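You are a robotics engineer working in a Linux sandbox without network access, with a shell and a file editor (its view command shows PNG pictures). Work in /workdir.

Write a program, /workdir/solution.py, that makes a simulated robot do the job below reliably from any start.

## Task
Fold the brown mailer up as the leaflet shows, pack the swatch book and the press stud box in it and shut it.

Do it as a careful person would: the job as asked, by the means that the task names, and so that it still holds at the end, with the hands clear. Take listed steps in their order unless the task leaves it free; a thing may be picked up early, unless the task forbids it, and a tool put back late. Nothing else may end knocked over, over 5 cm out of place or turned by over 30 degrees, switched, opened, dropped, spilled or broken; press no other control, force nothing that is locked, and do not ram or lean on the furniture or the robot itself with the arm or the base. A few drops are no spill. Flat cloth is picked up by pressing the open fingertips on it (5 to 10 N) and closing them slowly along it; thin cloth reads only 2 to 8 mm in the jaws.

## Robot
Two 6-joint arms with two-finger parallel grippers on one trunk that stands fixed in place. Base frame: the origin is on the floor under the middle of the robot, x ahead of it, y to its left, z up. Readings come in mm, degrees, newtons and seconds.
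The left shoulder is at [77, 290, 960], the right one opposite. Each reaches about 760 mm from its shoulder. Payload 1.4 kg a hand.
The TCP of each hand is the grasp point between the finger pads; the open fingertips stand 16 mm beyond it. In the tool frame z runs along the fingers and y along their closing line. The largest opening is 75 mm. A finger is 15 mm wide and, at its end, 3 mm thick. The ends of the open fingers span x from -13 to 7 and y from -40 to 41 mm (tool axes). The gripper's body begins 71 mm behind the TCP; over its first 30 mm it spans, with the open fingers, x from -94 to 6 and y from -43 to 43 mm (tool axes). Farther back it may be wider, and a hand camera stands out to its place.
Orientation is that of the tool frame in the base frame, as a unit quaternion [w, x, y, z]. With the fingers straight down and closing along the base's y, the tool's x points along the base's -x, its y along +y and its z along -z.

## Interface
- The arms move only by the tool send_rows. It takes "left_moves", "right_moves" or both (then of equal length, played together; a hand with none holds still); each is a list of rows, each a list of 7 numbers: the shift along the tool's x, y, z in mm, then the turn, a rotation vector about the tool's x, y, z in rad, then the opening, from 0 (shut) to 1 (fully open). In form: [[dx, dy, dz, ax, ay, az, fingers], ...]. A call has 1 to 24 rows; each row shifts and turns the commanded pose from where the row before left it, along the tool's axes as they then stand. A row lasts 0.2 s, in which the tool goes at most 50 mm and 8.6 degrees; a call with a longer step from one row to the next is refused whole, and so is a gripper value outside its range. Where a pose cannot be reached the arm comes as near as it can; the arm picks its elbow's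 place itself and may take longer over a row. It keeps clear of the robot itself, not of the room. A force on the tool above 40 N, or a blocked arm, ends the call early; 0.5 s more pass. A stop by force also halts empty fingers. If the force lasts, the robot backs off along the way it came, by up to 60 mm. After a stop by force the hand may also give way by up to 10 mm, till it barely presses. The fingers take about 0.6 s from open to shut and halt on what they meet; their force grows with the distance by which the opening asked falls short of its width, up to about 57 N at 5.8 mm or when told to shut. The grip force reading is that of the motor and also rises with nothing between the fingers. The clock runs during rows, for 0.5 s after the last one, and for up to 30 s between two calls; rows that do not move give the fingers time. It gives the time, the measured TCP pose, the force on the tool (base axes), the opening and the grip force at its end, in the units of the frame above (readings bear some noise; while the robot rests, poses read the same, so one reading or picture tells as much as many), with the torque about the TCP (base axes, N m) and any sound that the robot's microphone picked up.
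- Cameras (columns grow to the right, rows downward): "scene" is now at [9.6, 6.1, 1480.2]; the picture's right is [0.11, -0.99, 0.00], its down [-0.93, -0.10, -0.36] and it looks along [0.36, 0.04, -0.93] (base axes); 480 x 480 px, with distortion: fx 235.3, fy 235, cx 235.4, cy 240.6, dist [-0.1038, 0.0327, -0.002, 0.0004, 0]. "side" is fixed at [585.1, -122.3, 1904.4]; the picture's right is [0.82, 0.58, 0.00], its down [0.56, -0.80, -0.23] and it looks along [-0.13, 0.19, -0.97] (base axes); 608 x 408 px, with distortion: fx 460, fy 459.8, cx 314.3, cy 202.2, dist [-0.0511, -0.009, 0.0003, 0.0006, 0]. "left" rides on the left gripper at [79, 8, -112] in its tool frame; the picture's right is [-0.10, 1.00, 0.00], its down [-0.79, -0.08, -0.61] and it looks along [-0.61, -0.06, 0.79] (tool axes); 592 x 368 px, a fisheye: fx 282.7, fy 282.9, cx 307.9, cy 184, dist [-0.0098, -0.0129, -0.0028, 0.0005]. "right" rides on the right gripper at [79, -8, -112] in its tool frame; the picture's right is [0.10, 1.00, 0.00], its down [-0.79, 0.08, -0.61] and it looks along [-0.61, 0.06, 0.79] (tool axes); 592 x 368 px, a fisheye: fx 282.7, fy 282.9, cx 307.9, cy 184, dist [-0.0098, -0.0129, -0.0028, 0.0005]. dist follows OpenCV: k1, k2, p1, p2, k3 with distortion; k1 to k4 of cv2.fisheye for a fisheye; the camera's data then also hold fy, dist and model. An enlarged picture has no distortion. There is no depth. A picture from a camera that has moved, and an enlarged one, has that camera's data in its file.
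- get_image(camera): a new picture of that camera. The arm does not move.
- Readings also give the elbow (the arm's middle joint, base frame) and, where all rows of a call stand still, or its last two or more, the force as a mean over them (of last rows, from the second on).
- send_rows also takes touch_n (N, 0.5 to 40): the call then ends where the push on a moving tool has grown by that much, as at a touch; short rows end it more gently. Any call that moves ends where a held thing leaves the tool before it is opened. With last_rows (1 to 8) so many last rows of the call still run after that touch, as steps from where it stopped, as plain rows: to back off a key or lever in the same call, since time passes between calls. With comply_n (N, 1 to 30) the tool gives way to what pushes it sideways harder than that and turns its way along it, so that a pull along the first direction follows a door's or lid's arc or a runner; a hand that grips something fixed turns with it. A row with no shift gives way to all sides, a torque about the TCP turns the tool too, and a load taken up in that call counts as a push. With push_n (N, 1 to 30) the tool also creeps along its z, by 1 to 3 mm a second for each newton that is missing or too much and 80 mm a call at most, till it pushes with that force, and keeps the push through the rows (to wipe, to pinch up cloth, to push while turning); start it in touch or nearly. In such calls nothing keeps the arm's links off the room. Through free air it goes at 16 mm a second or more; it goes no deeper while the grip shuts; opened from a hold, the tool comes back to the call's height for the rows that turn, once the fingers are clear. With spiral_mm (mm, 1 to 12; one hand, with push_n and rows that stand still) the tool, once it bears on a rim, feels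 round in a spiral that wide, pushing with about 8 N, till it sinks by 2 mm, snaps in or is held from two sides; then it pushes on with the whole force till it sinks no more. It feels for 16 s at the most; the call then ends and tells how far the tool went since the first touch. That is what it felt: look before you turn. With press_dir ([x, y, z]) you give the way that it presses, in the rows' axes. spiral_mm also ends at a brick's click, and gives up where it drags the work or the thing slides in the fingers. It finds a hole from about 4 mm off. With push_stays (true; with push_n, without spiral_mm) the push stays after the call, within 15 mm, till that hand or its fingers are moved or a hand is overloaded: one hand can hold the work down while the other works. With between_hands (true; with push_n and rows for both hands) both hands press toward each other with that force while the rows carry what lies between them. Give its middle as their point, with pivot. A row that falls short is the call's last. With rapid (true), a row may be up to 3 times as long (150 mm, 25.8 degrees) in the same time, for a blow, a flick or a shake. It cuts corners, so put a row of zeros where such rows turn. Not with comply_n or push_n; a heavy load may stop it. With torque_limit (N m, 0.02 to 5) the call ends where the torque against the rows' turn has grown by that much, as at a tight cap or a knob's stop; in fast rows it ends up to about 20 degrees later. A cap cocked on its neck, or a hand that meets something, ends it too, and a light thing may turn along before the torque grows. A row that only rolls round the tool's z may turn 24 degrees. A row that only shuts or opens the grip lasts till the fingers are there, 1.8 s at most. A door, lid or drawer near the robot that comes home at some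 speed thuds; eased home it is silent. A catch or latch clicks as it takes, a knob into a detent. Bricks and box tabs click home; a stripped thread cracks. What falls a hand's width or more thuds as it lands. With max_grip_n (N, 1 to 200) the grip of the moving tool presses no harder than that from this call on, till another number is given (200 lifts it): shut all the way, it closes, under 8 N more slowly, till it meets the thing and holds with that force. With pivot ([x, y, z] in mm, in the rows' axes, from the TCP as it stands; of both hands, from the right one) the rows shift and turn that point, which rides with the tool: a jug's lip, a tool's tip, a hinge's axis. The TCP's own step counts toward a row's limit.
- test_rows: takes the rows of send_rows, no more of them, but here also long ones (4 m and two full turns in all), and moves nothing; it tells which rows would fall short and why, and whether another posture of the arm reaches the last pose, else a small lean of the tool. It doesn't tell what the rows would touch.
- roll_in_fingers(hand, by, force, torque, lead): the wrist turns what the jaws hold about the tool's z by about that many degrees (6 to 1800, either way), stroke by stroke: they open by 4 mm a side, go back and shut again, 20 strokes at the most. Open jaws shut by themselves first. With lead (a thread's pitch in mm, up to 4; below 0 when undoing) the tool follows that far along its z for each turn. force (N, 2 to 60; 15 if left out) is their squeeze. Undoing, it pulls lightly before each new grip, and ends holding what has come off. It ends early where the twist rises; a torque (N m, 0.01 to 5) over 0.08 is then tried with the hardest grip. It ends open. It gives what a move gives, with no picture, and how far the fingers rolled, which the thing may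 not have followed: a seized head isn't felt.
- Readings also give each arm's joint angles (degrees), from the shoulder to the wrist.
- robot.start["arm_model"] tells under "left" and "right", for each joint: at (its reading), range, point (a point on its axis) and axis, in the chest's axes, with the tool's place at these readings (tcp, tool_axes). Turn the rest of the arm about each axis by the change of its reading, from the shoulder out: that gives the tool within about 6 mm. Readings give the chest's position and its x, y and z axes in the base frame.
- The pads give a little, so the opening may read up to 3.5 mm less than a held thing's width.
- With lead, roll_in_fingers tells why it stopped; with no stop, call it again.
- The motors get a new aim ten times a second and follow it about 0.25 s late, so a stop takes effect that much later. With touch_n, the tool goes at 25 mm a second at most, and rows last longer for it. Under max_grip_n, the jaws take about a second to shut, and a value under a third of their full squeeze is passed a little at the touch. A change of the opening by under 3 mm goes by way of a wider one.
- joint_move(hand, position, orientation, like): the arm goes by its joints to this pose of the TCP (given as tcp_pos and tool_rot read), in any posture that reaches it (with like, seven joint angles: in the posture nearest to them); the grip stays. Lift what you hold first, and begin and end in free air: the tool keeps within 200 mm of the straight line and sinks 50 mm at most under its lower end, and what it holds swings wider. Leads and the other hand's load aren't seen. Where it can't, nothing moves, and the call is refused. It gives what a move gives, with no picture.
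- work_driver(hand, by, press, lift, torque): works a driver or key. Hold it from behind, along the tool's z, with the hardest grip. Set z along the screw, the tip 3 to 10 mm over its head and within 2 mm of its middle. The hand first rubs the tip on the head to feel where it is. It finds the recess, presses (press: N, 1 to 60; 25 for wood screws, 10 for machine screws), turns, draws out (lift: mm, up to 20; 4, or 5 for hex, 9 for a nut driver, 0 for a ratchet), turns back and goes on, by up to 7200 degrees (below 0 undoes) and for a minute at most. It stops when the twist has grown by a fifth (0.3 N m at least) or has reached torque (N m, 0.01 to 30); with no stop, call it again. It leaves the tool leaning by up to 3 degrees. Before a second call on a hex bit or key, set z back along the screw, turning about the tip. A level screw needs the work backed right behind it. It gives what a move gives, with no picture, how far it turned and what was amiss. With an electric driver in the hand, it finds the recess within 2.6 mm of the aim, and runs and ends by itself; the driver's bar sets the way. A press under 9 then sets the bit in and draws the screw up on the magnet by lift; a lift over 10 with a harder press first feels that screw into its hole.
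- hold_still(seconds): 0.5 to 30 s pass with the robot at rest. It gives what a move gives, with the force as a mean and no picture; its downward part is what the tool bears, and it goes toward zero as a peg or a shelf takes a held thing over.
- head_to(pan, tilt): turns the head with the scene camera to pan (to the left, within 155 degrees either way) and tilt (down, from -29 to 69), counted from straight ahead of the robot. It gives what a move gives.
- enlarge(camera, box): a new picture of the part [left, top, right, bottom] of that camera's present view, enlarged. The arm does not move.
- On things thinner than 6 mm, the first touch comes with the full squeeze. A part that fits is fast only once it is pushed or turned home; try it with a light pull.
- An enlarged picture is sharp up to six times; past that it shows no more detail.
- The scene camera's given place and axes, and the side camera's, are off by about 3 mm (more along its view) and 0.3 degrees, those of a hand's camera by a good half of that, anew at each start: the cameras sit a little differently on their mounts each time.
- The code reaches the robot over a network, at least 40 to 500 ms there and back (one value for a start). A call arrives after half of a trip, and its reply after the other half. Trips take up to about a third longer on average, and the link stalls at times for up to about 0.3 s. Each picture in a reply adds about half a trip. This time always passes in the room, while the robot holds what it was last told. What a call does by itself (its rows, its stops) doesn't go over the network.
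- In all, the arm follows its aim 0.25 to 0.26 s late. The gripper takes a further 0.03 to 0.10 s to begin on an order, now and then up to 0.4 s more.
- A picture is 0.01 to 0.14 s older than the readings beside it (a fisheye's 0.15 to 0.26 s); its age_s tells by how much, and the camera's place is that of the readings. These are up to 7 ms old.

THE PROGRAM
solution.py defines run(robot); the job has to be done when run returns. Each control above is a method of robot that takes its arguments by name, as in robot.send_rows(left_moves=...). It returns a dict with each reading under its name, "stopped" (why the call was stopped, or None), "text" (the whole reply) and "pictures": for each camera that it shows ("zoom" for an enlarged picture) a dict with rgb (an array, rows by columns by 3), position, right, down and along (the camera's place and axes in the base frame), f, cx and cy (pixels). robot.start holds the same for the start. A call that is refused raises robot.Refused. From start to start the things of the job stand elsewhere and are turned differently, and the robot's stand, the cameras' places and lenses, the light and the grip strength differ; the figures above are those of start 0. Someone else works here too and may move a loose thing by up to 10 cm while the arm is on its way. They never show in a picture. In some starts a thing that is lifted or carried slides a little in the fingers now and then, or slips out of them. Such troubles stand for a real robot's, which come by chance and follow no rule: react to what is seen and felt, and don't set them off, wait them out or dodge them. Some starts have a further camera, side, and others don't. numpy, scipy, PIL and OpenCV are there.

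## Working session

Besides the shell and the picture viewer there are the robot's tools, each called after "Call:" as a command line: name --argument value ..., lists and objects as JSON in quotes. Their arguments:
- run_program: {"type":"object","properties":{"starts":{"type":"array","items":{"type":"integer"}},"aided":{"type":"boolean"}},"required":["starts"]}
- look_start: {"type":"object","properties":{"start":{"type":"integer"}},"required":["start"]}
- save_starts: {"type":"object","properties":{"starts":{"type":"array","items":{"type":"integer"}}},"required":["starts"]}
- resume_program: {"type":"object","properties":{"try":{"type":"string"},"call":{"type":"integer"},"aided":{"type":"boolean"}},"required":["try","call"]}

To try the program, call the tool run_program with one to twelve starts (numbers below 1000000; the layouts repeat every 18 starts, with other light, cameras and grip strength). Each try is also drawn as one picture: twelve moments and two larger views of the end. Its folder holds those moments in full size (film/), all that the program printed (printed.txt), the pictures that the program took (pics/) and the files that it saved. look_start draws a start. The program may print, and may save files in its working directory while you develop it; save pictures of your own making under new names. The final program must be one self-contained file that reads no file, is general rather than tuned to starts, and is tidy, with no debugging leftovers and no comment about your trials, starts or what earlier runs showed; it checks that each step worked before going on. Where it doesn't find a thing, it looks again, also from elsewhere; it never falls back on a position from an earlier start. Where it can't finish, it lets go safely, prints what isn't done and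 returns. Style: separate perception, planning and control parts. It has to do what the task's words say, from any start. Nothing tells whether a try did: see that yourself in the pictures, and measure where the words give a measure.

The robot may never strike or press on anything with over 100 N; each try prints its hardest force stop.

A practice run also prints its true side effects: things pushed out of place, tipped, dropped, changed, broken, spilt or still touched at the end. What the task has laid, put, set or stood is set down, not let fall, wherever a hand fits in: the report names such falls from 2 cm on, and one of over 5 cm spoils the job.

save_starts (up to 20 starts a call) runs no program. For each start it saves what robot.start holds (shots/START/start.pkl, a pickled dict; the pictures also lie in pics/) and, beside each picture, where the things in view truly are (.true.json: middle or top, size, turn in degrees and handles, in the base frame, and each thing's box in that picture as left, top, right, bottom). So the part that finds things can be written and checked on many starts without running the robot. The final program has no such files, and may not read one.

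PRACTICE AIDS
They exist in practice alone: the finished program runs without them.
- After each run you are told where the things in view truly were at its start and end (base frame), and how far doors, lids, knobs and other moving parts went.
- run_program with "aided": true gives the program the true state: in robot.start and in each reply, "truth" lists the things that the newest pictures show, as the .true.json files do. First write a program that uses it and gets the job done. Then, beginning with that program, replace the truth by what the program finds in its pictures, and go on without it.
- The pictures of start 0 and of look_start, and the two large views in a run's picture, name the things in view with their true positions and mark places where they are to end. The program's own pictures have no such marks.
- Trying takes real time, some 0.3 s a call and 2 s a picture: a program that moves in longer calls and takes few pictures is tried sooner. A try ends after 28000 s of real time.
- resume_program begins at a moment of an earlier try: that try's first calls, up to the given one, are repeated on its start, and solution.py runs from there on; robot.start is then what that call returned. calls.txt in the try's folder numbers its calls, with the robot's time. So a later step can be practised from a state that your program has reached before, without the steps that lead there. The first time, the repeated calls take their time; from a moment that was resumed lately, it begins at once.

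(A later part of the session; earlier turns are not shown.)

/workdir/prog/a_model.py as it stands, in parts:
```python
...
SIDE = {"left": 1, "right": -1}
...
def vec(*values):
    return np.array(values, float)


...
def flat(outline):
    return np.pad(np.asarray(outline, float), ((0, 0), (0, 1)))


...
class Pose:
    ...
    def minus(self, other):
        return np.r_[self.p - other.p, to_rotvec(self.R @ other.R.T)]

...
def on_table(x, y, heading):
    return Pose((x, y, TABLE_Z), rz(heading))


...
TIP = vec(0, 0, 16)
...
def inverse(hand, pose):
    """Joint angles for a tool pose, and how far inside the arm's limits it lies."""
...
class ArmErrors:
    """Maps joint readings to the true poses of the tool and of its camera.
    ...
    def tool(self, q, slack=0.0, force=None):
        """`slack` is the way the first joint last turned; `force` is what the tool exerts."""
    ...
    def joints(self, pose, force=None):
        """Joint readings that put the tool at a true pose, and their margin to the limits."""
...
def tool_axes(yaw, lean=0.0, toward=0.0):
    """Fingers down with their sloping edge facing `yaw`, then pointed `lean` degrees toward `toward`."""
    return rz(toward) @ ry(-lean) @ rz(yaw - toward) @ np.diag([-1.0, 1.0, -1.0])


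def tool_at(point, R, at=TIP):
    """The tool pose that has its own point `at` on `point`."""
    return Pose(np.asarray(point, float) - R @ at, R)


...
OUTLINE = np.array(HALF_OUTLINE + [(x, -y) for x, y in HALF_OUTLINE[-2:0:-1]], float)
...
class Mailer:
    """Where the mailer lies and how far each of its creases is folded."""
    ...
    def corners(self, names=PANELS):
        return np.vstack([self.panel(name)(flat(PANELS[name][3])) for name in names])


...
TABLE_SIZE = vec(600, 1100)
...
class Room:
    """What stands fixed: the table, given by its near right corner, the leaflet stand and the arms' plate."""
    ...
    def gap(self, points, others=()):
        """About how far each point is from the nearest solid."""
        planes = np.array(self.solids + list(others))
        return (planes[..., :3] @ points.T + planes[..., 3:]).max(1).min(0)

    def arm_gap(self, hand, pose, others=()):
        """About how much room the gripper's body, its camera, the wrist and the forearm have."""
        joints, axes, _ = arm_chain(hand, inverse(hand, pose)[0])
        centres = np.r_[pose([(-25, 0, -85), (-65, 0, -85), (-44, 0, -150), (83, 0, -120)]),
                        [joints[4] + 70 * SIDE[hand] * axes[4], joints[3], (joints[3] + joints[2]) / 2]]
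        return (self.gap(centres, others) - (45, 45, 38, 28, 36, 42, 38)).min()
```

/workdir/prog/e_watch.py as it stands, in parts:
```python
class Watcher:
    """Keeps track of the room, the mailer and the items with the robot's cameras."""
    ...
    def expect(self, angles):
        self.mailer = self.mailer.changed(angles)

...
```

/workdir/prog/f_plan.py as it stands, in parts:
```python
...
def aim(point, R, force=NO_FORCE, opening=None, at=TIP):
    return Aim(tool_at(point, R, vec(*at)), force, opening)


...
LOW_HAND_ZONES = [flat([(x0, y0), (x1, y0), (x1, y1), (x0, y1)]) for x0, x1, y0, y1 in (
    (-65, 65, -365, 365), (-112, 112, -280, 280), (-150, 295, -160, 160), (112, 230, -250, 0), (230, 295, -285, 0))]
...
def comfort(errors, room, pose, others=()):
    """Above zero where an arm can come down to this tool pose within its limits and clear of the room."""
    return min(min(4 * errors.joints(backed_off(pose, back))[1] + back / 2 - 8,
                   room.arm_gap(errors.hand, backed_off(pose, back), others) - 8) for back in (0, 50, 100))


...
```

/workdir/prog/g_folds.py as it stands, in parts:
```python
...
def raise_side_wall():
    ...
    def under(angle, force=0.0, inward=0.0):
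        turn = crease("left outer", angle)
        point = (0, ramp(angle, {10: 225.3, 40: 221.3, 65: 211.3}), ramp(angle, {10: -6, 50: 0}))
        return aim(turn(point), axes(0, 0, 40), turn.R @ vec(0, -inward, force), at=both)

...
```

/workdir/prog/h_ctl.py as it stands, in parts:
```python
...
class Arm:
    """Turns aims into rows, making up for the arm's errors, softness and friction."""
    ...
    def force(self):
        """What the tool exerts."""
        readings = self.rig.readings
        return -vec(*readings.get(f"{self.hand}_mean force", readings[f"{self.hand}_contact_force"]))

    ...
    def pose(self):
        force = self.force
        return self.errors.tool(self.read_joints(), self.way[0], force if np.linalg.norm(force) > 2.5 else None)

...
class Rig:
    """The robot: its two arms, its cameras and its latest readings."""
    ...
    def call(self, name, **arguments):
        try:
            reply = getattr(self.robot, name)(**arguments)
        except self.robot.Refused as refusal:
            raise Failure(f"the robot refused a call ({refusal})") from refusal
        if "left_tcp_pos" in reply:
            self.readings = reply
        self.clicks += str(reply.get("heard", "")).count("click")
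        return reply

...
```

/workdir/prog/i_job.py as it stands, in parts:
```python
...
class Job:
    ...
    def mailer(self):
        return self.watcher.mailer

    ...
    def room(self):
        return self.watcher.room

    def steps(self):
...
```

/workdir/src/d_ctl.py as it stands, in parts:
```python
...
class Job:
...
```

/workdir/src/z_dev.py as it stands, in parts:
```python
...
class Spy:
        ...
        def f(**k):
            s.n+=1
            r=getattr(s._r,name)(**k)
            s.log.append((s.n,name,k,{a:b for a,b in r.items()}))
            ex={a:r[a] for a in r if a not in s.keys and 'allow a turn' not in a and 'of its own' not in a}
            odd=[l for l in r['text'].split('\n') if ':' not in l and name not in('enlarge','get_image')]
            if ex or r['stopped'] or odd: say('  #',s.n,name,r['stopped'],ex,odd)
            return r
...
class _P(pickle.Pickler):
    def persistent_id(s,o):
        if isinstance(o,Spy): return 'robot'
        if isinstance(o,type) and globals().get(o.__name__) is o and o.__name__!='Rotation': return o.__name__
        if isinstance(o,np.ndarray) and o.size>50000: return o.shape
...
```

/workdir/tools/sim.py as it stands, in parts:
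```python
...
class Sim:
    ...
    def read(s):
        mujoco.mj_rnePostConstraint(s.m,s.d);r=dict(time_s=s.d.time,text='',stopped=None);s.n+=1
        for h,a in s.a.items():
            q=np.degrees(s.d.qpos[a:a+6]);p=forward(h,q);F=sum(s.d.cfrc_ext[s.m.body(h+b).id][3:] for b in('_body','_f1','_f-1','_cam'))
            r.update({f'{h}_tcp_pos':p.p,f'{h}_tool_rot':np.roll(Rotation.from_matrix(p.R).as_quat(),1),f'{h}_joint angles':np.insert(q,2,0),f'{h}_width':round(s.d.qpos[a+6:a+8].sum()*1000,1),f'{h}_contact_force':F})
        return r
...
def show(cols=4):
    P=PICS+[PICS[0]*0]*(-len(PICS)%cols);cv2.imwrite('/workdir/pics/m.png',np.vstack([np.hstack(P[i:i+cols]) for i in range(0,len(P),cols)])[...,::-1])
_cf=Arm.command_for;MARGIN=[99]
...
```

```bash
        self.rig = Rig(robot)
        self.watcher = Watcher(self.rig)
        self.left, self.right = self.rig.arms
        self.goal = None

    @property
    def mailer(self):
        return self.watcher.mailer

    @property
    def room(self):
        return self.watcher.room

    def steps(self):
        return [("measure the mailer and the arms", self.measure),
                ("slide the mailer to where both hands reach it", self.lay_out),
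                ("fold the front wall up", self.fold_front),
                ("fold the back wall up", self.fold_back),
                ("fold the ears in", self.fold_ears),
                ("lock the left side wall", self.lock_left_wall),
                ("lock the right side wall", self.lock_right_wall),
                ("pack the swatch book", lambda: self.pack(BOOK, CARD)),
                ("pack the press stud box", lambda: self.pack(STUD_BOX, CARD + BOOK.size[2])),
                ("fold the lid's wings and tuck flap", self.fold_lid_flaps),
                ("shut the lid", self.shut_lid)]

    def do(self, arm, *pieces):
        for strokes in pieces:
            self.rig.perform(arm, self.mailer.pose, strokes)

    def park(self, *arms):
        self.rig.swing({arm: aim((205, 440 * arm.side, 965), tool_axes(0), opening=0) for arm in arms or self.rig.arms})

    def free_hands(self):
        """Takes both hands out of the work, the higher one first."""
        for arm in sorted(self.rig.arms, key=lambda arm: -arm.tip[2]):
            self.rig.let_go(arm)
            if self.mailer:
                aside = shortfall(arm.side * self.mailer.pose.inv()(arm.tip)[1], 200)
                self.rig.move({arm: [Aim(arm.aim.pose.shifted(arm.side * aside * EY))]}, speed=20)
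            self.park(arm)

    def require(self, least):
        for name, angle in least.items():
            if self.mailer[name] < angle:
                raise Failure(f"the {name} panel stands at {self.mailer[name]:.0f} degrees")

    # ---- getting ready ------------------------------------------------------

    def measure(self):
        self.park()
        for arm in self.rig.arms:
            self.rig.rebase(arm)
        self.watcher.survey()
        self.goal = working_pose(self.room)
        blank = self.mailer.pose
        for arm in self.rig.arms:
            self.calibrate(arm)
        if np.linalg.norm(self.watcher.look().pose.minus(blank)) > 4:
            raise Failure("the mailer moved while the arms were measured against it")

    def calibrate(self, arm):
        shots = []
        between = self.goal.shifted(0.3 * (self.mailer.pose.p - self.goal.p))
        for pose in calibration_poses(arm.errors, self.room, between):
            self.rig.swing({arm: Aim(pose, opening=0)}, rest=2)
            shots.append((arm.read_joints(), arm.way[0], self.rig.picture(arm.hand)))
        errors, agreeing = fit_arm_errors(arm.hand, shots, self.mailer.pose)
        if agreeing < 5:
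            raise Failure(f"the {arm.hand} hand's pictures of the mailer do not agree")
        arm.errors, arm.aim.pose = errors, errors.tool(arm.goal_joints)
        self.park(arm)

    def lay_out(self):
        self.watcher.look()
        for item in (BOOK, STUD_BOX):
            self.clear_away(item)
        for _ in range(8):
            error = self.mailer.pose.minus(self.goal)
            if np.linalg.norm(error[:2]) < 12 and abs(error[5]) < 3:
                return self.park()
            path = slide_path(self.room, self.mailer.pose, self.goal)
            self.drag([pose for pose in path if abs(wrap(pose.heading - path[0].heading)) < 56])
        raise Failure("the mailer does not follow the fingers")

    def drag(self, path):
        """Presses two fingertips on the flat blank and draws it along a path."""
        points, arms = drag_points(path[0], path[-1]), self.rig.arms
        middle = path[len(path) // 2].heading

        def on_blank(arm, pose, above=0.0):
            R = rz(pose.heading - middle) @ tool_axes(0, 10, -90 * arm.side)
            return tool_at(pose(points[arm.hand]) + above * EZ, R)

        def drawing(arm):
            poses = [on_blank(arm, pose) for pose in path]
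            forces = 4 * unit(np.diff([pose(TIP) for pose in poses], axis=0)) - 8 * EZ
            return [Aim(pose, force) for pose, force in zip(poses, [forces[0], *forces])]

        self.rig.swing({arm: Aim(on_blank(arm, path[0], 45), opening=0) for arm in arms})
        self.rig.move({arm: [Aim(on_blank(arm, path[0], 5))] for arm in arms})
        self.rig.move({arm: [Aim(on_blank(arm, path[0]), push * EZ) for push in (0, -8)] for arm in arms}, speed=4)
        self.rig.move({arm: drawing(arm) for arm in arms}, speed=6, turn=3, rest=2)
        self.rig.move({arm: [Aim(arm.aim.pose, -6 * EZ), Aim(arm.aim.pose), Aim(on_blank(arm, path[-1], 50))]
                       for arm in arms})
        self.watcher.mailer = self.mailer.changed(pose=path[-1])
        self.watcher.look()

    # ---- handling the items -------------------------------------------------

    def find(self, item):
        """The item's pose on the table, and the arm nearer to it."""
        pose = self.watcher.locate(item)
        if not pose:
            self.rig.swing({arm: aim((260, 300 * arm.side, 1080), tool_axes(0, 30, 0)) for arm in self.rig.arms})
            pose = self.watcher.locate(item)
            self.park()
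        if not pose:
            raise Failure(f"the {item.name} was not found")
        return pose, min(self.rig.arms, key=lambda arm: np.linalg.norm(pose.p - arm_base(arm.hand)))

    def pick(self, arm, item, pose, grip):
        """Looks at the item once more from just above it, grips it and lifts it."""
        self.rig.swing({arm: Aim(backed_off(pose @ grip, 105), opening=FULL_OPENING)}, rest=2)
        seen = self.watcher.locate_by_hand(arm, item, pose.p)
        if not seen or np.linalg.norm(seen.p - pose.p) > 30 or abs(wrap(seen.heading - pose.heading, 180)) > 10:
            raise Failure(f"the {item.name} is not where it was")
        goal = on_table(*seen.p[:2], pose.heading + wrap(seen.heading - pose.heading, 180)) @ grip
        self.rig.move({arm: [Aim(backed_off(goal, 30))]}, speed=18)
        self.rig.move({arm: [Aim(goal)]}, speed=7, rest=1)
        if arm.tip[2] > goal(TIP)[2] + 8:
            raise Failure(f"the fingers did not get round the {item.name}")
        self.rig.perform(arm, goal, [jaws(0, 30), feel(item.size[1] - 8), lift(45), feel(item.size[1] - 8)])

    def clear_away(self, item):
        """Moves an item that is in the way, or cannot be taken upright, to a better place."""
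        free = FreeTable(self.room, slide_path(self.room, self.mailer.pose, self.goal))
        pose, arm = self.find(item)
        gap = free.gap(pose(item.foot)).min()
        if gap > 8 and best_grip(arm.errors, self.room, pose)[1] > 0:
            return
        grip, _ = best_grip(arm.errors, self.room, pose, (0, 10, -10, 20, -20, 30, -30, 38, 45))
        goal = parking_pose(arm.errors, self.room, free, item, pose, grip)
        if np.linalg.norm(goal.p - pose.p) < 12 and gap > 0:
            return
        self.pick(arm, item, pose, grip)
        place = goal @ grip
        self.rig.swing({arm: Aim(place.shifted(45 * EZ))})
        self.rig.perform(arm, place, [feel(item.size[1] - 8)])
        self.rig.move({arm: [Aim(place.shifted(8 * EZ)), Aim(place, -1.5 * EZ)]}, speed=7, rest=1)
        self.rig.grip(arm, FULL_OPENING)
        self.rig.move({arm: [Aim(place), Aim(backed_off(place, 100))]})
        self.park(arm)

    def pack(self, item, level):
        self.park()
        self.watcher.look()
        if self.watcher.holds(item):
            return
        pose, arm = self.find(item)
        if best_grip(arm.errors, self.room, pose)[1] < -8:
            self.clear_away(item)
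            pose, arm = self.find(item)
        self.pick(arm, item, pose, best_grip(arm.errors, self.room, pose, others=self.mailer.solids())[0])
        self.rig.lift(arm, 50)
        self.do(arm, lay_in(item, level))
        self.park(arm)
        if not self.watcher.holds(item):
            raise Failure(f"the {item.name} is not in the mailer")

    # ---- the walls ----------------------------------------------------------

    def loosen(self, wall):
        """Gets a flat wall to stand off the table, so that a finger fits under it."""
        if self.mailer[wall] < 7:
            self.do(self.right, lift_ear(wall), raise_by_ear(wall))
            self.watcher.expect({wall: 13, f"right {wall} ear": 4})

    def fold_front(self):
        self.watcher.look({"front": (0, 95)})
        self.do(self.left, hold_for("front"))
        self.loosen("front")
        self.do(self.left, brace_for_front())
        self.do(self.right, bend_front())
        self.do(self.left, [lift(70)])
        self.watcher.expect({"front": 80})
        self.watcher.look({"front": (0, 95)})
        self.require({"front": 68})

    def fold_back(self):
        self.do(self.left, hold_for("back"))
        self.watcher.look({"back": (0, 95)})
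        self.loosen("back")
        self.do(self.left, hold_side_wall())
        self.watcher.look({"back": (0, 70)})
        self.require({"back": 6})
        self.do(self.right, bend_back())
        self.watcher.expect({"back": 77})
        self.watcher.look({"back": (0, 95)})
        self.require({"back": 68})
        self.do(self.left, [lift(70)])

    def fold_ears(self):
        for worker, holder in ((self.right, self.left), (self.left, self.right)):
            ears = {wall: f"{worker.hand} {wall} ear" for wall in ("back", "front")}
            ranges = UPRIGHT_WALLS | dict.fromkeys(ears.values(), (-10, 100))
            self.do(holder, hold_inside())
            self.watcher.look(ranges)
            for wall, ear in ears.items():
                if self.mailer[ear] < 62:
                    self.do(worker, sweep_ear(wall, self.mailer[wall]))
                    self.watcher.expect({ear: 80})
            self.watcher.look(ranges)
            self.require(dict.fromkeys(ears.values(), 62))
            if worker is self.left:
                self.raise_side(worker)
            self.do(holder, leave_inside())

    def raise_side(self, arm):
        outer = f"{arm.hand} outer"
        for _ in range(3):
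            if self.mailer[outer] < 15:
                self.do(arm, raise_side_wall())
                self.watcher.expect({outer: 28})
                self.watcher.look({outer: (0, 50)})
        self.require({outer: 15})

    def square_walls(self):
        """Presses on the right ears till front and back wall stand upright, and keeps pressing."""
        for _ in range(2):
            start = vec(*map(self.watcher.look(UPRIGHT_WALLS).angles.get, END))
            frame, asked = self.mailer.pose, vec(90, 90)
            self.do(self.right, press_ears(start))
            for _ in range(4):
                self.watcher.expect(dict.fromkeys(END, 88))
                walls = vec(*map(self.watcher.look(dict.fromkeys(END, (65, 98))).angles.get, END))
                if walls.min() > 85.5:
                    return
                if walls.min() < 76:
                    break
                asked = asked + 0.8 * np.clip(90 - walls, -3, 8)
                pressing = on_ears(asked, ear_reach(start), 82, 11, tilt=0.8 * (asked[0] - asked[1]))
                self.rig.perform(self.right, frame, [line(pressing, speed=1.5, turn=3, rest=3)])
            self.do(self.right, [lift(60)])
        raise Failure("the front and back walls do not stay upright")

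    def roll_and_lock(self, arm):
        """Rolls a side wall over the ears and presses it home till both tabs have clicked."""
        self.rig.clicks = 0
        self.do(arm, roll_over(), leave_wall())
        self.watcher.expect({f"{arm.hand} {part}": 90 for part in ("outer", "top", "inner", "front ear", "back ear")})
        for force in (13, 17):
            if self.rig.clicks < 2:
                self.watcher.look({f"{arm.hand} outer": (20, 95)})
                self.require({f"{arm.hand} outer": 80})
                self.do(arm, seat_wall(force))
        if self.rig.clicks < 2:
            raise Failure(f"the tabs of the {arm.hand} wall did not click")

    def lock_left_wall(self):
        self.square_walls()
        self.roll_and_lock(self.left)
        self.do(self.right, [lift(60), swing(aim((0, 230, 120), tool_axes(80, 10, -90)))])

    def lock_right_wall(self):
        self.watcher.look(UPRIGHT_WALLS)
        self.do(self.left, clamp_wall())
        self.raise_side(self.right)
        self.roll_and_lock(self.right)
        self.do(self.left, leave_wall())

    # ---- the lid ------------------------------------------------------------

    def look_at_lid(self, ranges=None):
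        """The mailer's angles as they will be once the lid is pushed on."""
        for measured in (False, True):
            slope = self.mailer["back"] + self.mailer["lid"]
            self.watcher.expect({"back": BACK_UNDER_LOAD, "lid": slope - BACK_UNDER_LOAD})
            if not measured:
                self.watcher.look({"lid": (-20, 25)} | (ranges or {}))
        return self.mailer.angles

    def fold_lid_flaps(self):
        self.watcher.look()
        for worker, holder in ((self.left, self.right), (self.right, self.left)):
            wing = f"{worker.hand} wing"
            self.do(holder, hold_rim())
            for _ in range(3):
                if self.look_at_lid({wing: (-10, 105)})[wing] > 82:
                    break
                self.do(worker, fold_wing(self.mailer.angles))
                self.watcher.expect({wing: 90})
            else:
                raise Failure(f"the {wing} springs back too far")
            if worker is self.right:
                self.do(worker, fold_tuck(self.mailer.angles))
                self.watcher.expect({"tuck": 44})
            self.do(holder, leave_rim())
        self.look_at_lid({"tuck": (-10, 80)})
        self.require({"tuck": 28})

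    def shut_lid(self):
        self.look_at_lid({"lid": (-20, 95), "tuck": (10, 100)})
        if self.mailer["lid"] > 20:
            raise Failure("the lid hangs half open")
        self.do(self.right, back_up())
        angles = self.look_at_lid({"tuck": (20, 80)})
        self.do(self.left, take_lid(angles))
        offset = np.zeros(3)
        for slope, tuck in TUCK_ENTRY:
            offset = self.steer(self.left, astride_tuck(angles, slope, tuck), offset)
        self.do(self.left, press_lid(angles, offset))
        self.do(self.right, leave_back())
        self.park()
        self.watcher.expect({"lid": 89, "tuck": 88})
        self.look_at_lid({"lid": (20, 95), "left wing": (0, 100), "right wing": (0, 100)})
        self.require({"lid": 82, "left wing": 60, "right wing": 60})

    def steer(self, arm, goal, offset):
        """Brings the fingertips onto an aim against the card's spring; returns the offset that this took."""
        for _ in range(3):
            self.do(arm, [line(Aim(goal.pose.shifted(offset), goal.force), speed=5, rest=1)])
            error = (self.mailer.pose.inv()(arm.tip) - goal.pose(TIP)) * (1, 0, 1)
            offset = np.clip(offset - 0.8 * error, -35, 35)
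            if np.linalg.norm(error) < 3:
                break
        return offset

    def attempt(self, step, tries=4):
        """Runs a step, and after a failure frees the hands and runs it again; returns the last failure."""
        for _ in range(tries):
            try:
                return step()
            except Failure as failure:
                trouble = failure
            try:
                self.free_hands()
            except Failure as failure:
                trouble = failure
        return trouble


def run(robot):
    job = Job(robot)
    steps = job.steps()
    for done, (_, step) in enumerate(steps):
        trouble = job.attempt(step)
        if trouble:
            print(f"Stopped because {trouble}. Not done: {'; '.join(name for name, _ in steps[done:])}.")
            return
    print("The mailer is folded, packed and shut.")
EOF
python3 - <<'EOF'
s=open('/workdir/prog/c_track.py').read()
s=s.replace('''    def agreement(self, mailer, names=PANELS):
        """The share of these panels' edge points in sight that the picture bears out, and their count."""
        edges = self.edges(mailer, names)''','''    def agreement(self, mailer):
        """The share of the edge points in sight that the picture bears out."""
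        edges = self.edges(mailer)''').replace("/ max(len(scores), 1), len(scores)","/ max(len(scores), 1)")
open('/workdir/prog/c_track.py','w').write(s)
EOF
cat > tools/plib.py <<'EOF'
import sys,glob,pickle,json,time
def program(): return '\n\n\n'.join(open(f).read().strip('\n') for f in sorted(glob.glob('/workdir/prog/[a-z]_*.py')))+'\n'
exec(compile(program(),'prog','exec'))
np.set_printoptions(precision=1, suppress=True, linewidth=200, legacy='1.25')
EOF
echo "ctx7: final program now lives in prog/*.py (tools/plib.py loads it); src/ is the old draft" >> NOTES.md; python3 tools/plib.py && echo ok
```

```text
ok
```

```bash
cd /workdir && cat > tools/dry2.py <<'EOF'
exec(open('/workdir/tools/plib.py').read())
LAY={0:((331,342,61),(516,-269,105),(440,-5,-18),(250,-410),(612,254,2)),1:((398,350,32),(481,-319,-173),(400,24,-9),(246,-410),(560,306,12)),2:((391,497,119),(476,-161,99),(415,211,21),(302,-308),(676,338,2)),
3:((296,306,-159),(456,-359,-36),(408,-2,-16),(204,-454),(544,358,7)),4:((392,331,174),(499,-304,-152),(392,17,12),(204,-454),(528,274,-5)),5:((532,516,62),(630,-116,72),(456,117,-7),(354,-316),(738,344,2)),
6:((408,424,2),(271,-205,159),(328,57,14),(204,-358),(532,302,-2)),7:((429,239,146),(459,-430,-15),(479,-136,32),(302,-514),(592,106,5)),8:((357,505,-29),(373,-166,-59),(332,136,-10),(202,-306),(500,354,-7)),
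9:((353,396,-120),(409,-326,104),(299,81,-13),(202,-410),(496,206,-2)),10:((303,355,80),(442,-241,157),(390,-3,149),(202,-466),(584,194,5)),11:((454,479,60),(447,-227,63),(420,137,-18),(302,-354),(612,266,-5)),
12:((291,213,153),(392,-276,-4),(460,-30,-45),(204,-414),(580,230,7)),13:((355,390,65),(308,-296,6),(373,2,9),(204,-410),(532,300,-2)),14:((392,325,-17),(594,-284,61),(449,0,-30),(294,-458),(668,250,0)),
15:((387,491,-84),(477,-104,98),(317,162,10),(204,-306),(524,322,10)),16:((366,463,-75),(308,-236,83),(442,-33,72),(204,-414),(568,242,5)),17:((352,316,-63),(365,-264,26),(436,-67,49),(204,-414),(524,298,0))}
class Fake:
    Refused=KeyError
    def __init__(s):
        s.start={'text':'','stopped':None,'heard':'click, click'}
        for h in SIDE:
            p=tool_at((270,390*SIDE[h],940),tool_axes(0));s.start.update({h+'_tcp_pos':p.p,h+'_tool_rot':[0,0,1,0],h+'_joint angles':np.insert(inverse(h,p)[0],2,0),h+'_width':60,h+'_contact_force':[0,0,0]})
    def __getattr__(s,n): return lambda **k:s.start
REC=[];_jf=Arm.joints_for;CUR=[''];ITEM={};MOVES=[];PATHS=[]
def jf(s,a):
    try: q=_jf(s,a);m=s.errors.joints(a.pose,a.force)[1];e=np.linalg.norm(s.errors.tool(q,force=a.force).minus(a.pose)[3:])
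    except Failure: q,m=s.errors.joints(a.pose);e=99
    REC.append((s.hand[0]+':'+CUR[0],s.errors.tool(q),e,s.hand));return q
Arm.joints_for=jf;T=[0]
def send(s,c): T[0]+=.2*len(c)+.9*((len(c)+23)//24)
Rig.send=send;Arm.tip=property(lambda s:s.aim.pose(TIP));Rig.rebase=lambda s,a:0;Rig.picture=lambda *a:0
_pf=Rig.perform
def pf(s,a,f,st): o=CUR[0];CUR[0]=getattr(st,'__name__',o);_pf(s,a,f,st);CUR[0]=o
Rig.perform=pf
def look(s,r=None):
    if r and 'left outer' in r and s.mailer['left outer']<50: s.expect(dict(front=72,back=72))
    return s.mailer
Watcher.look=look;Watcher.locate=lambda s,i:ITEM[i];Watcher.locate_by_hand=lambda s,a,i,n:ITEM[i];H=[0]
def holds(s,i): H[0]+=1;return H[0]%2==0
Watcher.holds=holds
def fit_arm_errors(h,shots,b): NS.append(len(shots));return ArmErrors(h),len(shots)
_pp=parking_pose
def parking_pose(e,r,f,i,p,g): q=_pp(e,r,f,i,p,g);ITEM[i]=q;MOVES.append(f"{i.name[0]}:lean{np.degrees(np.arccos(-g.R[2,2])):.0f} c{comfort(e,r,p@g):.0f} gap{f.gap(q(i.foot)).min():.0f}");return q
_dr=Job.drag
def drag(s,p): PATHS.extend(p);_dr(s,p)
Job.drag=drag;NS=[]
def go(n):
    b,st,m,c,l=LAY[n];ITEM.update({BOOK:on_table(*b),STUD_BOX:on_table(*st)});[x.clear() for x in(REC,MOVES,PATHS,NS)];T[0]=0;t0=time.time()
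    def survey(s): s.mailer=Mailer(on_table(*m));s.room=Room(vec(*c),on_table(*l))
    Watcher.survey=survey;job=Job(Fake())
    for name,step in job.steps():
        CUR[0]=name.split()[0]
        try: step()
        except Failure as f: print('FAIL',name,f)
    E={};G={}
    for k,p,e,h in REC:
        E[k]=max(E.get(k,0),round(e));G[k]=min(G.get(k,99),round(job.room.arm_gap(h,p)))
    print(n,job.goal.p[:2],NS,*MOVES,'ease',{k:v for k,v in E.items() if v>2},'gap',{k:v for k,v in G.items() if v<20},'slide',[round(job.room.gap(p(flat(OUTLINE))).min()) for p in PATHS[:1]],round(min([99]+[job.room.gap(p(flat(OUTLINE))).min() for p in PATHS])),round(T[0]),round(time.time()-t0))
    im=np.full((250,400,3),255,np.uint8);px=lambda P:np.int32(np.c_[(620-P[:,1])/3,(880-P[:,0])/3]);dr=lambda P,c:cv2.polylines(im,[px(P)],True,c)
    for p in PATHS[::3]: dr(p(flat(OUTLINE)),(200,200,200))
    for z in LOW_HAND_ZONES: dr(job.goal(z),(180,255,180))
    dr(on_table(*m)(flat(OUTLINE)),(0,150,255));dr(job.goal(flat(OUTLINE)),(0,0,0));dr(flat(c+vec((0,0),(0,1),(1,1),(1,0))*TABLE_SIZE),(0,0,0));dr(on_table(*l)(flat([(0,0),(193,0),(193,420),(0,420)])),(255,0,255))
    for i,p in((BOOK,b),(STUD_BOX,st)): dr(on_table(*p)(i.corners[:12]),(0,0,255));dr(ITEM[i](i.corners[:12]),(255,0,0))
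    cv2.putText(im,str(n),(3,20),0,.6,(0,0,0));return im
if __name__=='__main__':
    I=[go(int(n)) for n in sys.argv[1:] or LAY];I+=[I[0]*0]*(-len(I)%4);cv2.imwrite('/workdir/pics/m.png',np.vstack([np.hstack(I[k:k+4]) for k in range(0,len(I),4)]))
EOF
python3 tools/dry2.py | sed "s/'//g"
```

```text
FAIL slide the mailer to where both hands reach it the swatch book is not where it was
FAIL lock the left side wall the tabs of the left wall did not click
FAIL lock the right side wall the tabs of the right wall did not click
0 [395.   0.] [6, 6] s:lean0 c85 gap27 ease {l:hold_for: 99, l:brace_for_front: 99, l:fold: 99, r:sweep_ear: 99, r:press_ears: 99, r:raise_side_wall: 99, r:hold_rim: 99, l:fold_wing: 99, r:leave_rim: 99, r:fold_wing: 99, r:fold_tuck: 99, l:take_lid: 8} gap {r:raise_by_ear: -11, r:bend_front: -15, r:bend_back: 8, l:sweep_ear: -20, l:raise_side_wall: -5, r:roll_over: 11, l:fold_wing: 10} slide [] 99 693 4
FAIL slide the mailer to where both hands reach it the swatch book is not where it was
FAIL lock the left side wall the tabs of the left wall did not click
FAIL lock the right side wall the tabs of the right wall did not click
1 [395.   0.] [6, 6] s:lean0 c72 gap26 ease {l:hold_for: 3, l:fold: 3, r:sweep_ear: 99, r:press_ears: 99, r:raise_side_wall: 99, r:hold_rim: 99, r:leave_rim: 99, r:fold_wing: 99, r:fold_tuck: 99} gap {r:lift_ear: 13, r:raise_by_ear: -18, r:bend_front: -18, r:bend_back: -14, l:sweep_ear: 7, r:roll_over: 11, l:fold_wing: -3} slide [] 99 682 4
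FAIL measure the mailer and the arms the right hands pictures of the mailer do not agree
FAIL slide the mailer to where both hands reach it the press stud box is not where it was
FAIL lock the left side wall the tabs of the left wall did not click
FAIL lock the right side wall the tabs of the right wall did not click
2 [395.   0.] [6, 4] p:lean0 c136 gap-7 ease {r:lift_ear: 99, r:raise_by_ear: 99, r:bend_front: 99, r:bend_back: 99, r:sweep_ear: 8, r:leave_wall: 4, r:seat_wall: 4, r:pack: 4, r:lay_in: 99, r:fold_wing: 99, r:fold_tuck: 99, r:back_up: 99, r:leave_back: 99} gap {l:sweep_ear: 17, l:roll_over: -26} slide [] 99 690 6
FAIL slide the mailer to where both hands reach it the swatch book is not where it was
FAIL lock the left side wall the tabs of the left wall did not click
FAIL lock the right side wall the tabs of the right wall did not click
3 [395.   0.] [6, 6] s:lean0 c13 gap28 ease {l:hold_for: 14, l:brace_for_front: 11, l:fold: 14, r:bend_back: 99, r:sweep_ear: 99, r:press_ears: 99, r:raise_side_wall: 99, r:hold_rim: 99, l:fold_wing: 13, r:leave_rim: 99, r:fold_wing: 99, r:fold_tuck: 99} gap {r:lift_ear: 7, r:raise_by_ear: -35, r:bend_front: -33, r:bend_back: -20, r:sweep_ear: 12, l:raise_side_wall: -23, l:roll_over: 12, r:roll_over: -12, l:fold_wing: -6, l:hold_rim: 12} slide [] 99 691 5
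FAIL slide the mailer to where both hands reach it the swatch book is not where it was
FAIL lock the left side wall the tabs of the left wall did not click
FAIL lock the right side wall the tabs of the right wall did not click
4 [390.   5.] [5, 5] s:lean0 c60 gap33 ease {r:raise_by_ear: 3, r:bend_back: 8, l:hold_rim: 99, l:leave_rim: 99} gap {r:bend_front: 8, l:roll_over: -11, l:leave_wall: 13, l:clamp_wall: 13} slide [] 99 674 3
FAIL slide the mailer to where both hands reach it the press stud box is not where it was
FAIL lock the left side wall the tabs of the left wall did not click
FAIL lock the right side wall the tabs of the right wall did not click
5 [420.   0.] [7, 6] s:lean10 c28 gap104 p:lean45 c35 gap-16 ease {l:hold_for: 99, r:lift_ear: 99, l:brace_for_front: 13, l:fold: 99, r:bend_back: 3, r:sweep_ear: 99, r:press_ears: 99, r:raise_side_wall: 99, r:pack: 3, r:lay_in: 12, r:hold_rim: 99, l:fold_wing: 99, r:leave_rim: 99, r:fold_wing: 99, r:fold_tuck: 99, l:take_lid: 6} gap {} slide [] 99 697 4
FAIL slide the mailer to where both hands reach it the press stud box is not where it was
FAIL lock the left side wall the tabs of the left wall did not click
FAIL lock the right side wall the tabs of the right wall did not click
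6 [390.   0.] [5, 5] p:lean10 c11 gap15 ease {} gap {l:hold_for: 9, r:lift_ear: -12, r:raise_by_ear: 3, r:bend_front: -43, l:hold_side_wall: 10, r:bend_back: -18, l:hold_inside: -8, l:leave_inside: -8, r:hold_inside: 6, l:sweep_ear: -38, l:raise_side_wall: 14, r:leave_inside: 7, l:roll_over: -46, l:leave_wall: -44, l:seat_wall: -36, l:clamp_wall: -44, r:roll_over: 10, r:leave_wall: -3, r:seat_wall: 10, l:pack: -17, l:lay_in: 19, l:leave_rim: 15, l:shut: 12, l:press_lid: 16} slide [] 99 672 3
FAIL slide the mailer to where both hands reach it the swatch book is not where it was
FAIL lock the left side wall the tabs of the left wall did not click
FAIL lock the right side wall the tabs of the right wall did not click
7 [395. -65.] [6, 7] s:lean0 c83 gap27 ease {r:lift_ear: 99, r:raise_by_ear: 99, r:bend_front: 99, l:fold: 99, l:hold_side_wall: 99, r:bend_back: 99, l:hold_inside: 99, r:sweep_ear: 99, r:hold_inside: 4, l:sweep_ear: 99, l:raise_side_wall: 99, r:leave_inside: 4, r:press_ears: 99, l:roll_over: 99, r:raise_side_wall: 99, r:roll_over: 4, r:leave_wall: 7, r:seat_wall: 7, l:lay_in: 99, r:lay_in: 99, r:hold_rim: 99, l:fold_wing: 99, r:leave_rim: 99, l:hold_rim: 99, r:fold_wing: 99, r:fold_tuck: 99, l:leave_rim: 99, r:back_up: 99, l:take_lid: 99, r:leave_back: 99, r:shut: 8} gap {l:measure: 16, l:sweep_ear: 15, l:roll_over: -1} slide [] 99 711 6
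FAIL slide the mailer to where both hands reach it the press stud box is not where it was
FAIL lock the left side wall the tabs of the left wall did not click
FAIL lock the right side wall the tabs of the right wall did not click
8 [385.   5.] [5, 5] p:lean0 c124 gap12 ease {r:sweep_ear: 99, r:hold_inside: 99, r:press_ears: 99, r:raise_side_wall: 99, r:lay_in: 3, r:hold_rim: 99, l:fold_wing: 5, r:leave_rim: 99, r:fold_wing: 99, r:fold_tuck: 99} gap {r:lift_ear: -43, r:raise_by_ear: -47, r:bend_front: -47, r:bend_back: -34, l:hold_inside: 5, r:sweep_ear: -15, l:leave_inside: 6, r:hold_inside: -5, r:leave_inside: -5, l:roll_over: 4, l:leave_wall: -8, l:seat_wall: 5, l:clamp_wall: -8, r:roll_over: -46, r:leave_wall: -36, r:seat_wall: -29, l:pack: 10, l:fold_wing: 19, r:fold_tuck: 9, l:shut: 13, l:press_lid: 18} slide [] 99 682 4
FAIL slide the mailer to where both hands reach it the swatch book is not where it was
FAIL lock the left side wall the tabs of the left wall did not click
FAIL lock the right side wall the tabs of the right wall did not click
9 [360.   0.] [5, 5] s:lean0 c97 gap26 ease {r:bend_back: 99, r:sweep_ear: 99, r:hold_inside: 99, r:press_ears: 99, r:raise_side_wall: 99, r:roll_over: 99, r:hold_rim: 99, r:leave_rim: 99, r:fold_wing: 99, r:fold_tuck: 99} gap {l:hold_for: 5, r:lift_ear: -43, r:raise_by_ear: -47, l:brace_for_front: 6, r:bend_front: -65, l:fold: 5, l:hold_side_wall: 10, r:bend_back: -33, l:hold_inside: -20, r:sweep_ear: -58, l:leave_inside: -20, r:hold_inside: -36, r:leave_inside: -36, r:press_ears: 14, l:roll_over: -19, l:leave_wall: -30, l:seat_wall: -21, l:clamp_wall: -29, r:raise_side_wall: -10, r:roll_over: -47, r:leave_wall: -44, r:seat_wall: -46, l:pack: -12, r:pack: 13, r:lay_in: 3, r:hold_rim: 16, r:leave_rim: -10, r:fold_wing: 11, r:fold_tuck: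 8, r:back_up: 15, l:shut: -17, l:press_lid: -13} slide [] 99 681 4
FAIL slide the mailer to where both hands reach it the press stud box is not where it was
FAIL lock the left side wall the tabs of the left wall did not click
FAIL lock the right side wall the tabs of the right wall did not click
10 [395.   0.] [5, 5] s:lean0 c83 gap29 p:lean0 c152 gap29 ease {l:hold_for: 99, r:lift_ear: 15, r:raise_by_ear: 99, l:brace_for_front: 99, r:bend_front: 99, l:fold: 99, l:hold_side_wall: 99, r:bend_back: 99, l:hold_inside: 99, r:sweep_ear: 99, l:leave_inside: 99, r:hold_inside: 99, l:sweep_ear: 99, l:raise_side_wall: 99, r:leave_inside: 99, r:press_ears: 99, l:roll_over: 99, l:leave_wall: 99, l:seat_wall: 99, l:clamp_wall: 99, r:raise_side_wall: 99, r:roll_over: 99, r:leave_wall: 99, r:seat_wall: 99, l:pack: 99, r:pack: 99, l:lay_in: 99, r:lay_in: 99, r:hold_rim: 99, l:fold_wing: 99, r:leave_rim: 99, l:hold_rim: 99, r:fold_wing: 99, r:fold_tuck: 99, l:leave_rim: 99, r:back_up: 99, l:take_lid: 99, l:shut: 99, l:press_lid: 99, r:leave_back: 99, r:shut: 99} gap {l:hold_for: 9, l:brace_for_front: 9, l:fold: 0, l:hold_side_wall: 0, r:bend_back: -33, l:hold_inside: 0, r:sweep_ear: 19, l:leave_inside: 0, l:sweep_ear: -63, l:raise_side_wall: -39, l:roll_over: -50, l:fold_wing: -60, l:hold_rim: -7, l:leave_rim: 7, l:take_lid: 11} slide [] 99 723 10
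FAIL slide the mailer to where both hands reach it the press stud box is not where it was
FAIL lock the left side wall the tabs of the left wall did not click
FAIL lock the right side wall the tabs of the right wall did not click
11 [395.   0.] [6, 6] p:lean0 c150 gap15 ease {l:hold_for: 99, r:lift_ear: 7, l:brace_for_front: 13, r:bend_front: 3, l:fold: 99, r:sweep_ear: 99, r:hold_inside: 99, l:sweep_ear: 5, l:raise_side_wall: 9, r:press_ears: 99, r:raise_side_wall: 99, r:roll_over: 99, r:lay_in: 15, r:hold_rim: 99, l:fold_wing: 99, r:leave_rim: 99, l:hold_rim: 99, r:fold_wing: 99, r:fold_tuck: 99, l:leave_rim: 3, l:take_lid: 99} gap {l:hold_for: 7, r:lift_ear: 16, r:raise_by_ear: -30, l:brace_for_front: 7, r:bend_front: -29, l:fold: 7, r:bend_back: -12, r:sweep_ear: 18, l:sweep_ear: 10, r:roll_over: -9} slide [] 99 701 5
FAIL slide the mailer to where both hands reach it the swatch book is not where it was
FAIL lock the left side wall the tabs of the left wall did not click
FAIL lock the right side wall the tabs of the right wall did not click
12 [395.   0.] [6, 6] s:lean0 c11 gap29 ease {l:hold_for: 99, l:brace_for_front: 99, l:fold: 99, l:hold_side_wall: 99, r:bend_back: 99, l:hold_inside: 9, r:sweep_ear: 99, l:leave_inside: 12, r:hold_inside: 99, l:sweep_ear: 99, l:raise_side_wall: 99, r:press_ears: 99, l:roll_over: 10, l:leave_wall: 99, l:seat_wall: 99, r:raise_side_wall: 99, r:roll_over: 99, r:hold_rim: 99, l:fold_wing: 99, r:leave_rim: 99, l:hold_rim: 99, r:fold_wing: 99, r:fold_tuck: 99, l:leave_rim: 99, r:back_up: 99, l:take_lid: 99, l:press_lid: 7} gap {r:raise_by_ear: -47, r:bend_front: -33, l:fold: -1, l:hold_side_wall: -2, r:bend_back: -18, l:hold_inside: 12, r:sweep_ear: -25, l:sweep_ear: -25, l:raise_side_wall: -32, l:roll_over: -36, r:raise_side_wall: -11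, r:roll_over: -45, l:lay_in: 16, r:leave_rim: 16, r:fold_tuck: 11, l:leave_rim: 12} slide [] 99 705 5
FAIL slide the mailer to where both hands reach it the swatch book is not where it was
FAIL lock the left side wall the tabs of the left wall did not click
FAIL lock the right side wall the tabs of the right wall did not click
13 [390.   0.] [5, 5] s:lean0 c114 gap26 ease {l:hold_rim: 99, l:leave_rim: 99} gap {r:bend_front: -13, r:bend_back: 9, l:roll_over: -16, l:leave_wall: 0, l:seat_wall: 13, l:clamp_wall: 0} slide [] 99 675 3
FAIL slide the mailer to where both hands reach it the swatch book is not where it was
FAIL lock the left side wall the tabs of the left wall did not click
FAIL lock the right side wall the tabs of the right wall did not click
14 [395.   0.] [6, 6] s:lean0 c107 gap26 ease {l:hold_for: 99, l:brace_for_front: 99, l:fold: 99, l:hold_side_wall: 11, r:bend_back: 99, r:sweep_ear: 99, r:hold_inside: 99, l:sweep_ear: 99, l:raise_side_wall: 99, r:press_ears: 99, r:raise_side_wall: 99, r:hold_rim: 99, l:fold_wing: 99, r:leave_rim: 99, l:hold_rim: 11, r:fold_wing: 99, r:fold_tuck: 99, l:leave_rim: 13, l:take_lid: 99} gap {r:raise_by_ear: -39, r:bend_front: -33, r:bend_back: 1, r:sweep_ear: 13, r:raise_side_wall: 8, r:roll_over: -25} slide [] 99 704 5
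FAIL slide the mailer to where both hands reach it the press stud box is not where it was
FAIL lock the left side wall the tabs of the left wall did not click
FAIL lock the right side wall the tabs of the right wall did not click
15 [390. -10.] [5, 5] p:lean0 c113 gap15 ease {r:lift_ear: 8, r:sweep_ear: 99, r:press_ears: 99, r:raise_side_wall: 99, r:hold_rim: 99, r:leave_rim: 99, r:fold_wing: 99, r:fold_tuck: 99} gap {l:hold_for: 1, r:lift_ear: -27, r:raise_by_ear: -19, r:bend_front: -53, l:hold_side_wall: 2, r:bend_back: -33, l:hold_inside: -18, l:leave_inside: -18, r:hold_inside: -7, l:sweep_ear: -30, r:leave_inside: -7, l:roll_over: -46, l:leave_wall: -44, l:seat_wall: -40, l:clamp_wall: -45, r:roll_over: -8, r:leave_wall: -21, r:seat_wall: -10, l:pack: -26, l:shut: 2, l:press_lid: 6} slide [] 99 679 4
FAIL slide the mailer to where both hands reach it the press stud box is not where it was
FAIL lock the left side wall the tabs of the left wall did not click
FAIL lock the right side wall the tabs of the right wall did not click
16 [395.   0.] [6, 6] p:lean0 c88 gap26 ease {r:lift_ear: 99, r:raise_by_ear: 99, r:bend_front: 99, l:fold: 99, l:hold_side_wall: 99, r:bend_back: 99, l:hold_inside: 99, r:sweep_ear: 99, l:leave_inside: 99, r:hold_inside: 99, l:sweep_ear: 99, l:raise_side_wall: 99, r:leave_inside: 99, r:press_ears: 99, l:roll_over: 99, l:leave_wall: 99, l:seat_wall: 99, l:clamp_wall: 99, r:raise_side_wall: 99, r:roll_over: 99, r:leave_wall: 99, r:seat_wall: 99, l:pack: 99, r:pack: 99, l:lay_in: 13, r:lay_in: 99, r:hold_rim: 99, l:fold_wing: 99, r:leave_rim: 99, l:hold_rim: 99, r:fold_wing: 99, r:fold_tuck: 99, l:leave_rim: 99, r:back_up: 99, l:take_lid: 99, r:leave_back: 99, r:shut: 12} gap {l:fold: -54, l:hold_side_wall: -54, l:hold_inside: -44, l:leave_inside: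 7, l:sweep_ear: -55, l:raise_side_wall: -60, l:roll_over: -65, l:lay_in: 14, l:fold_wing: -50, l:hold_rim: -38, l:leave_rim: -53, l:take_lid: -46} slide [] 99 734 10
FAIL slide the mailer to where both hands reach it the swatch book is not where it was
FAIL lock the left side wall the tabs of the left wall did not click
FAIL lock the right side wall the tabs of the right wall did not click
17 [385.   0.] [6, 6] s:lean0 c108 gap31 ease {r:lift_ear: 99, r:raise_by_ear: 99, r:bend_front: 99, l:fold: 99, l:hold_side_wall: 99, r:bend_back: 99, l:hold_inside: 99, r:sweep_ear: 99, l:leave_inside: 99, r:hold_inside: 6, l:sweep_ear: 99, l:raise_side_wall: 99, r:leave_inside: 10, r:press_ears: 99, l:roll_over: 99, r:raise_side_wall: 99, r:roll_over: 12, r:leave_wall: 10, r:seat_wall: 10, r:pack: 99, l:lay_in: 13, r:lay_in: 99, r:hold_rim: 99, l:fold_wing: 99, r:leave_rim: 99, l:hold_rim: 99, r:fold_wing: 99, r:fold_tuck: 99, l:leave_rim: 99, r:back_up: 99, l:take_lid: 99, r:leave_back: 99, r:shut: 9} gap {l:fold: -1, l:hold_side_wall: -1, l:hold_inside: -36, l:sweep_ear: -55, l:raise_side_wall: -51, l:roll_over: -48, l:fold_wing: 6, l:hold_rim: -46, l:leave_rim: -14, l:take_lid: -10} slide [] 99 759 7
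```

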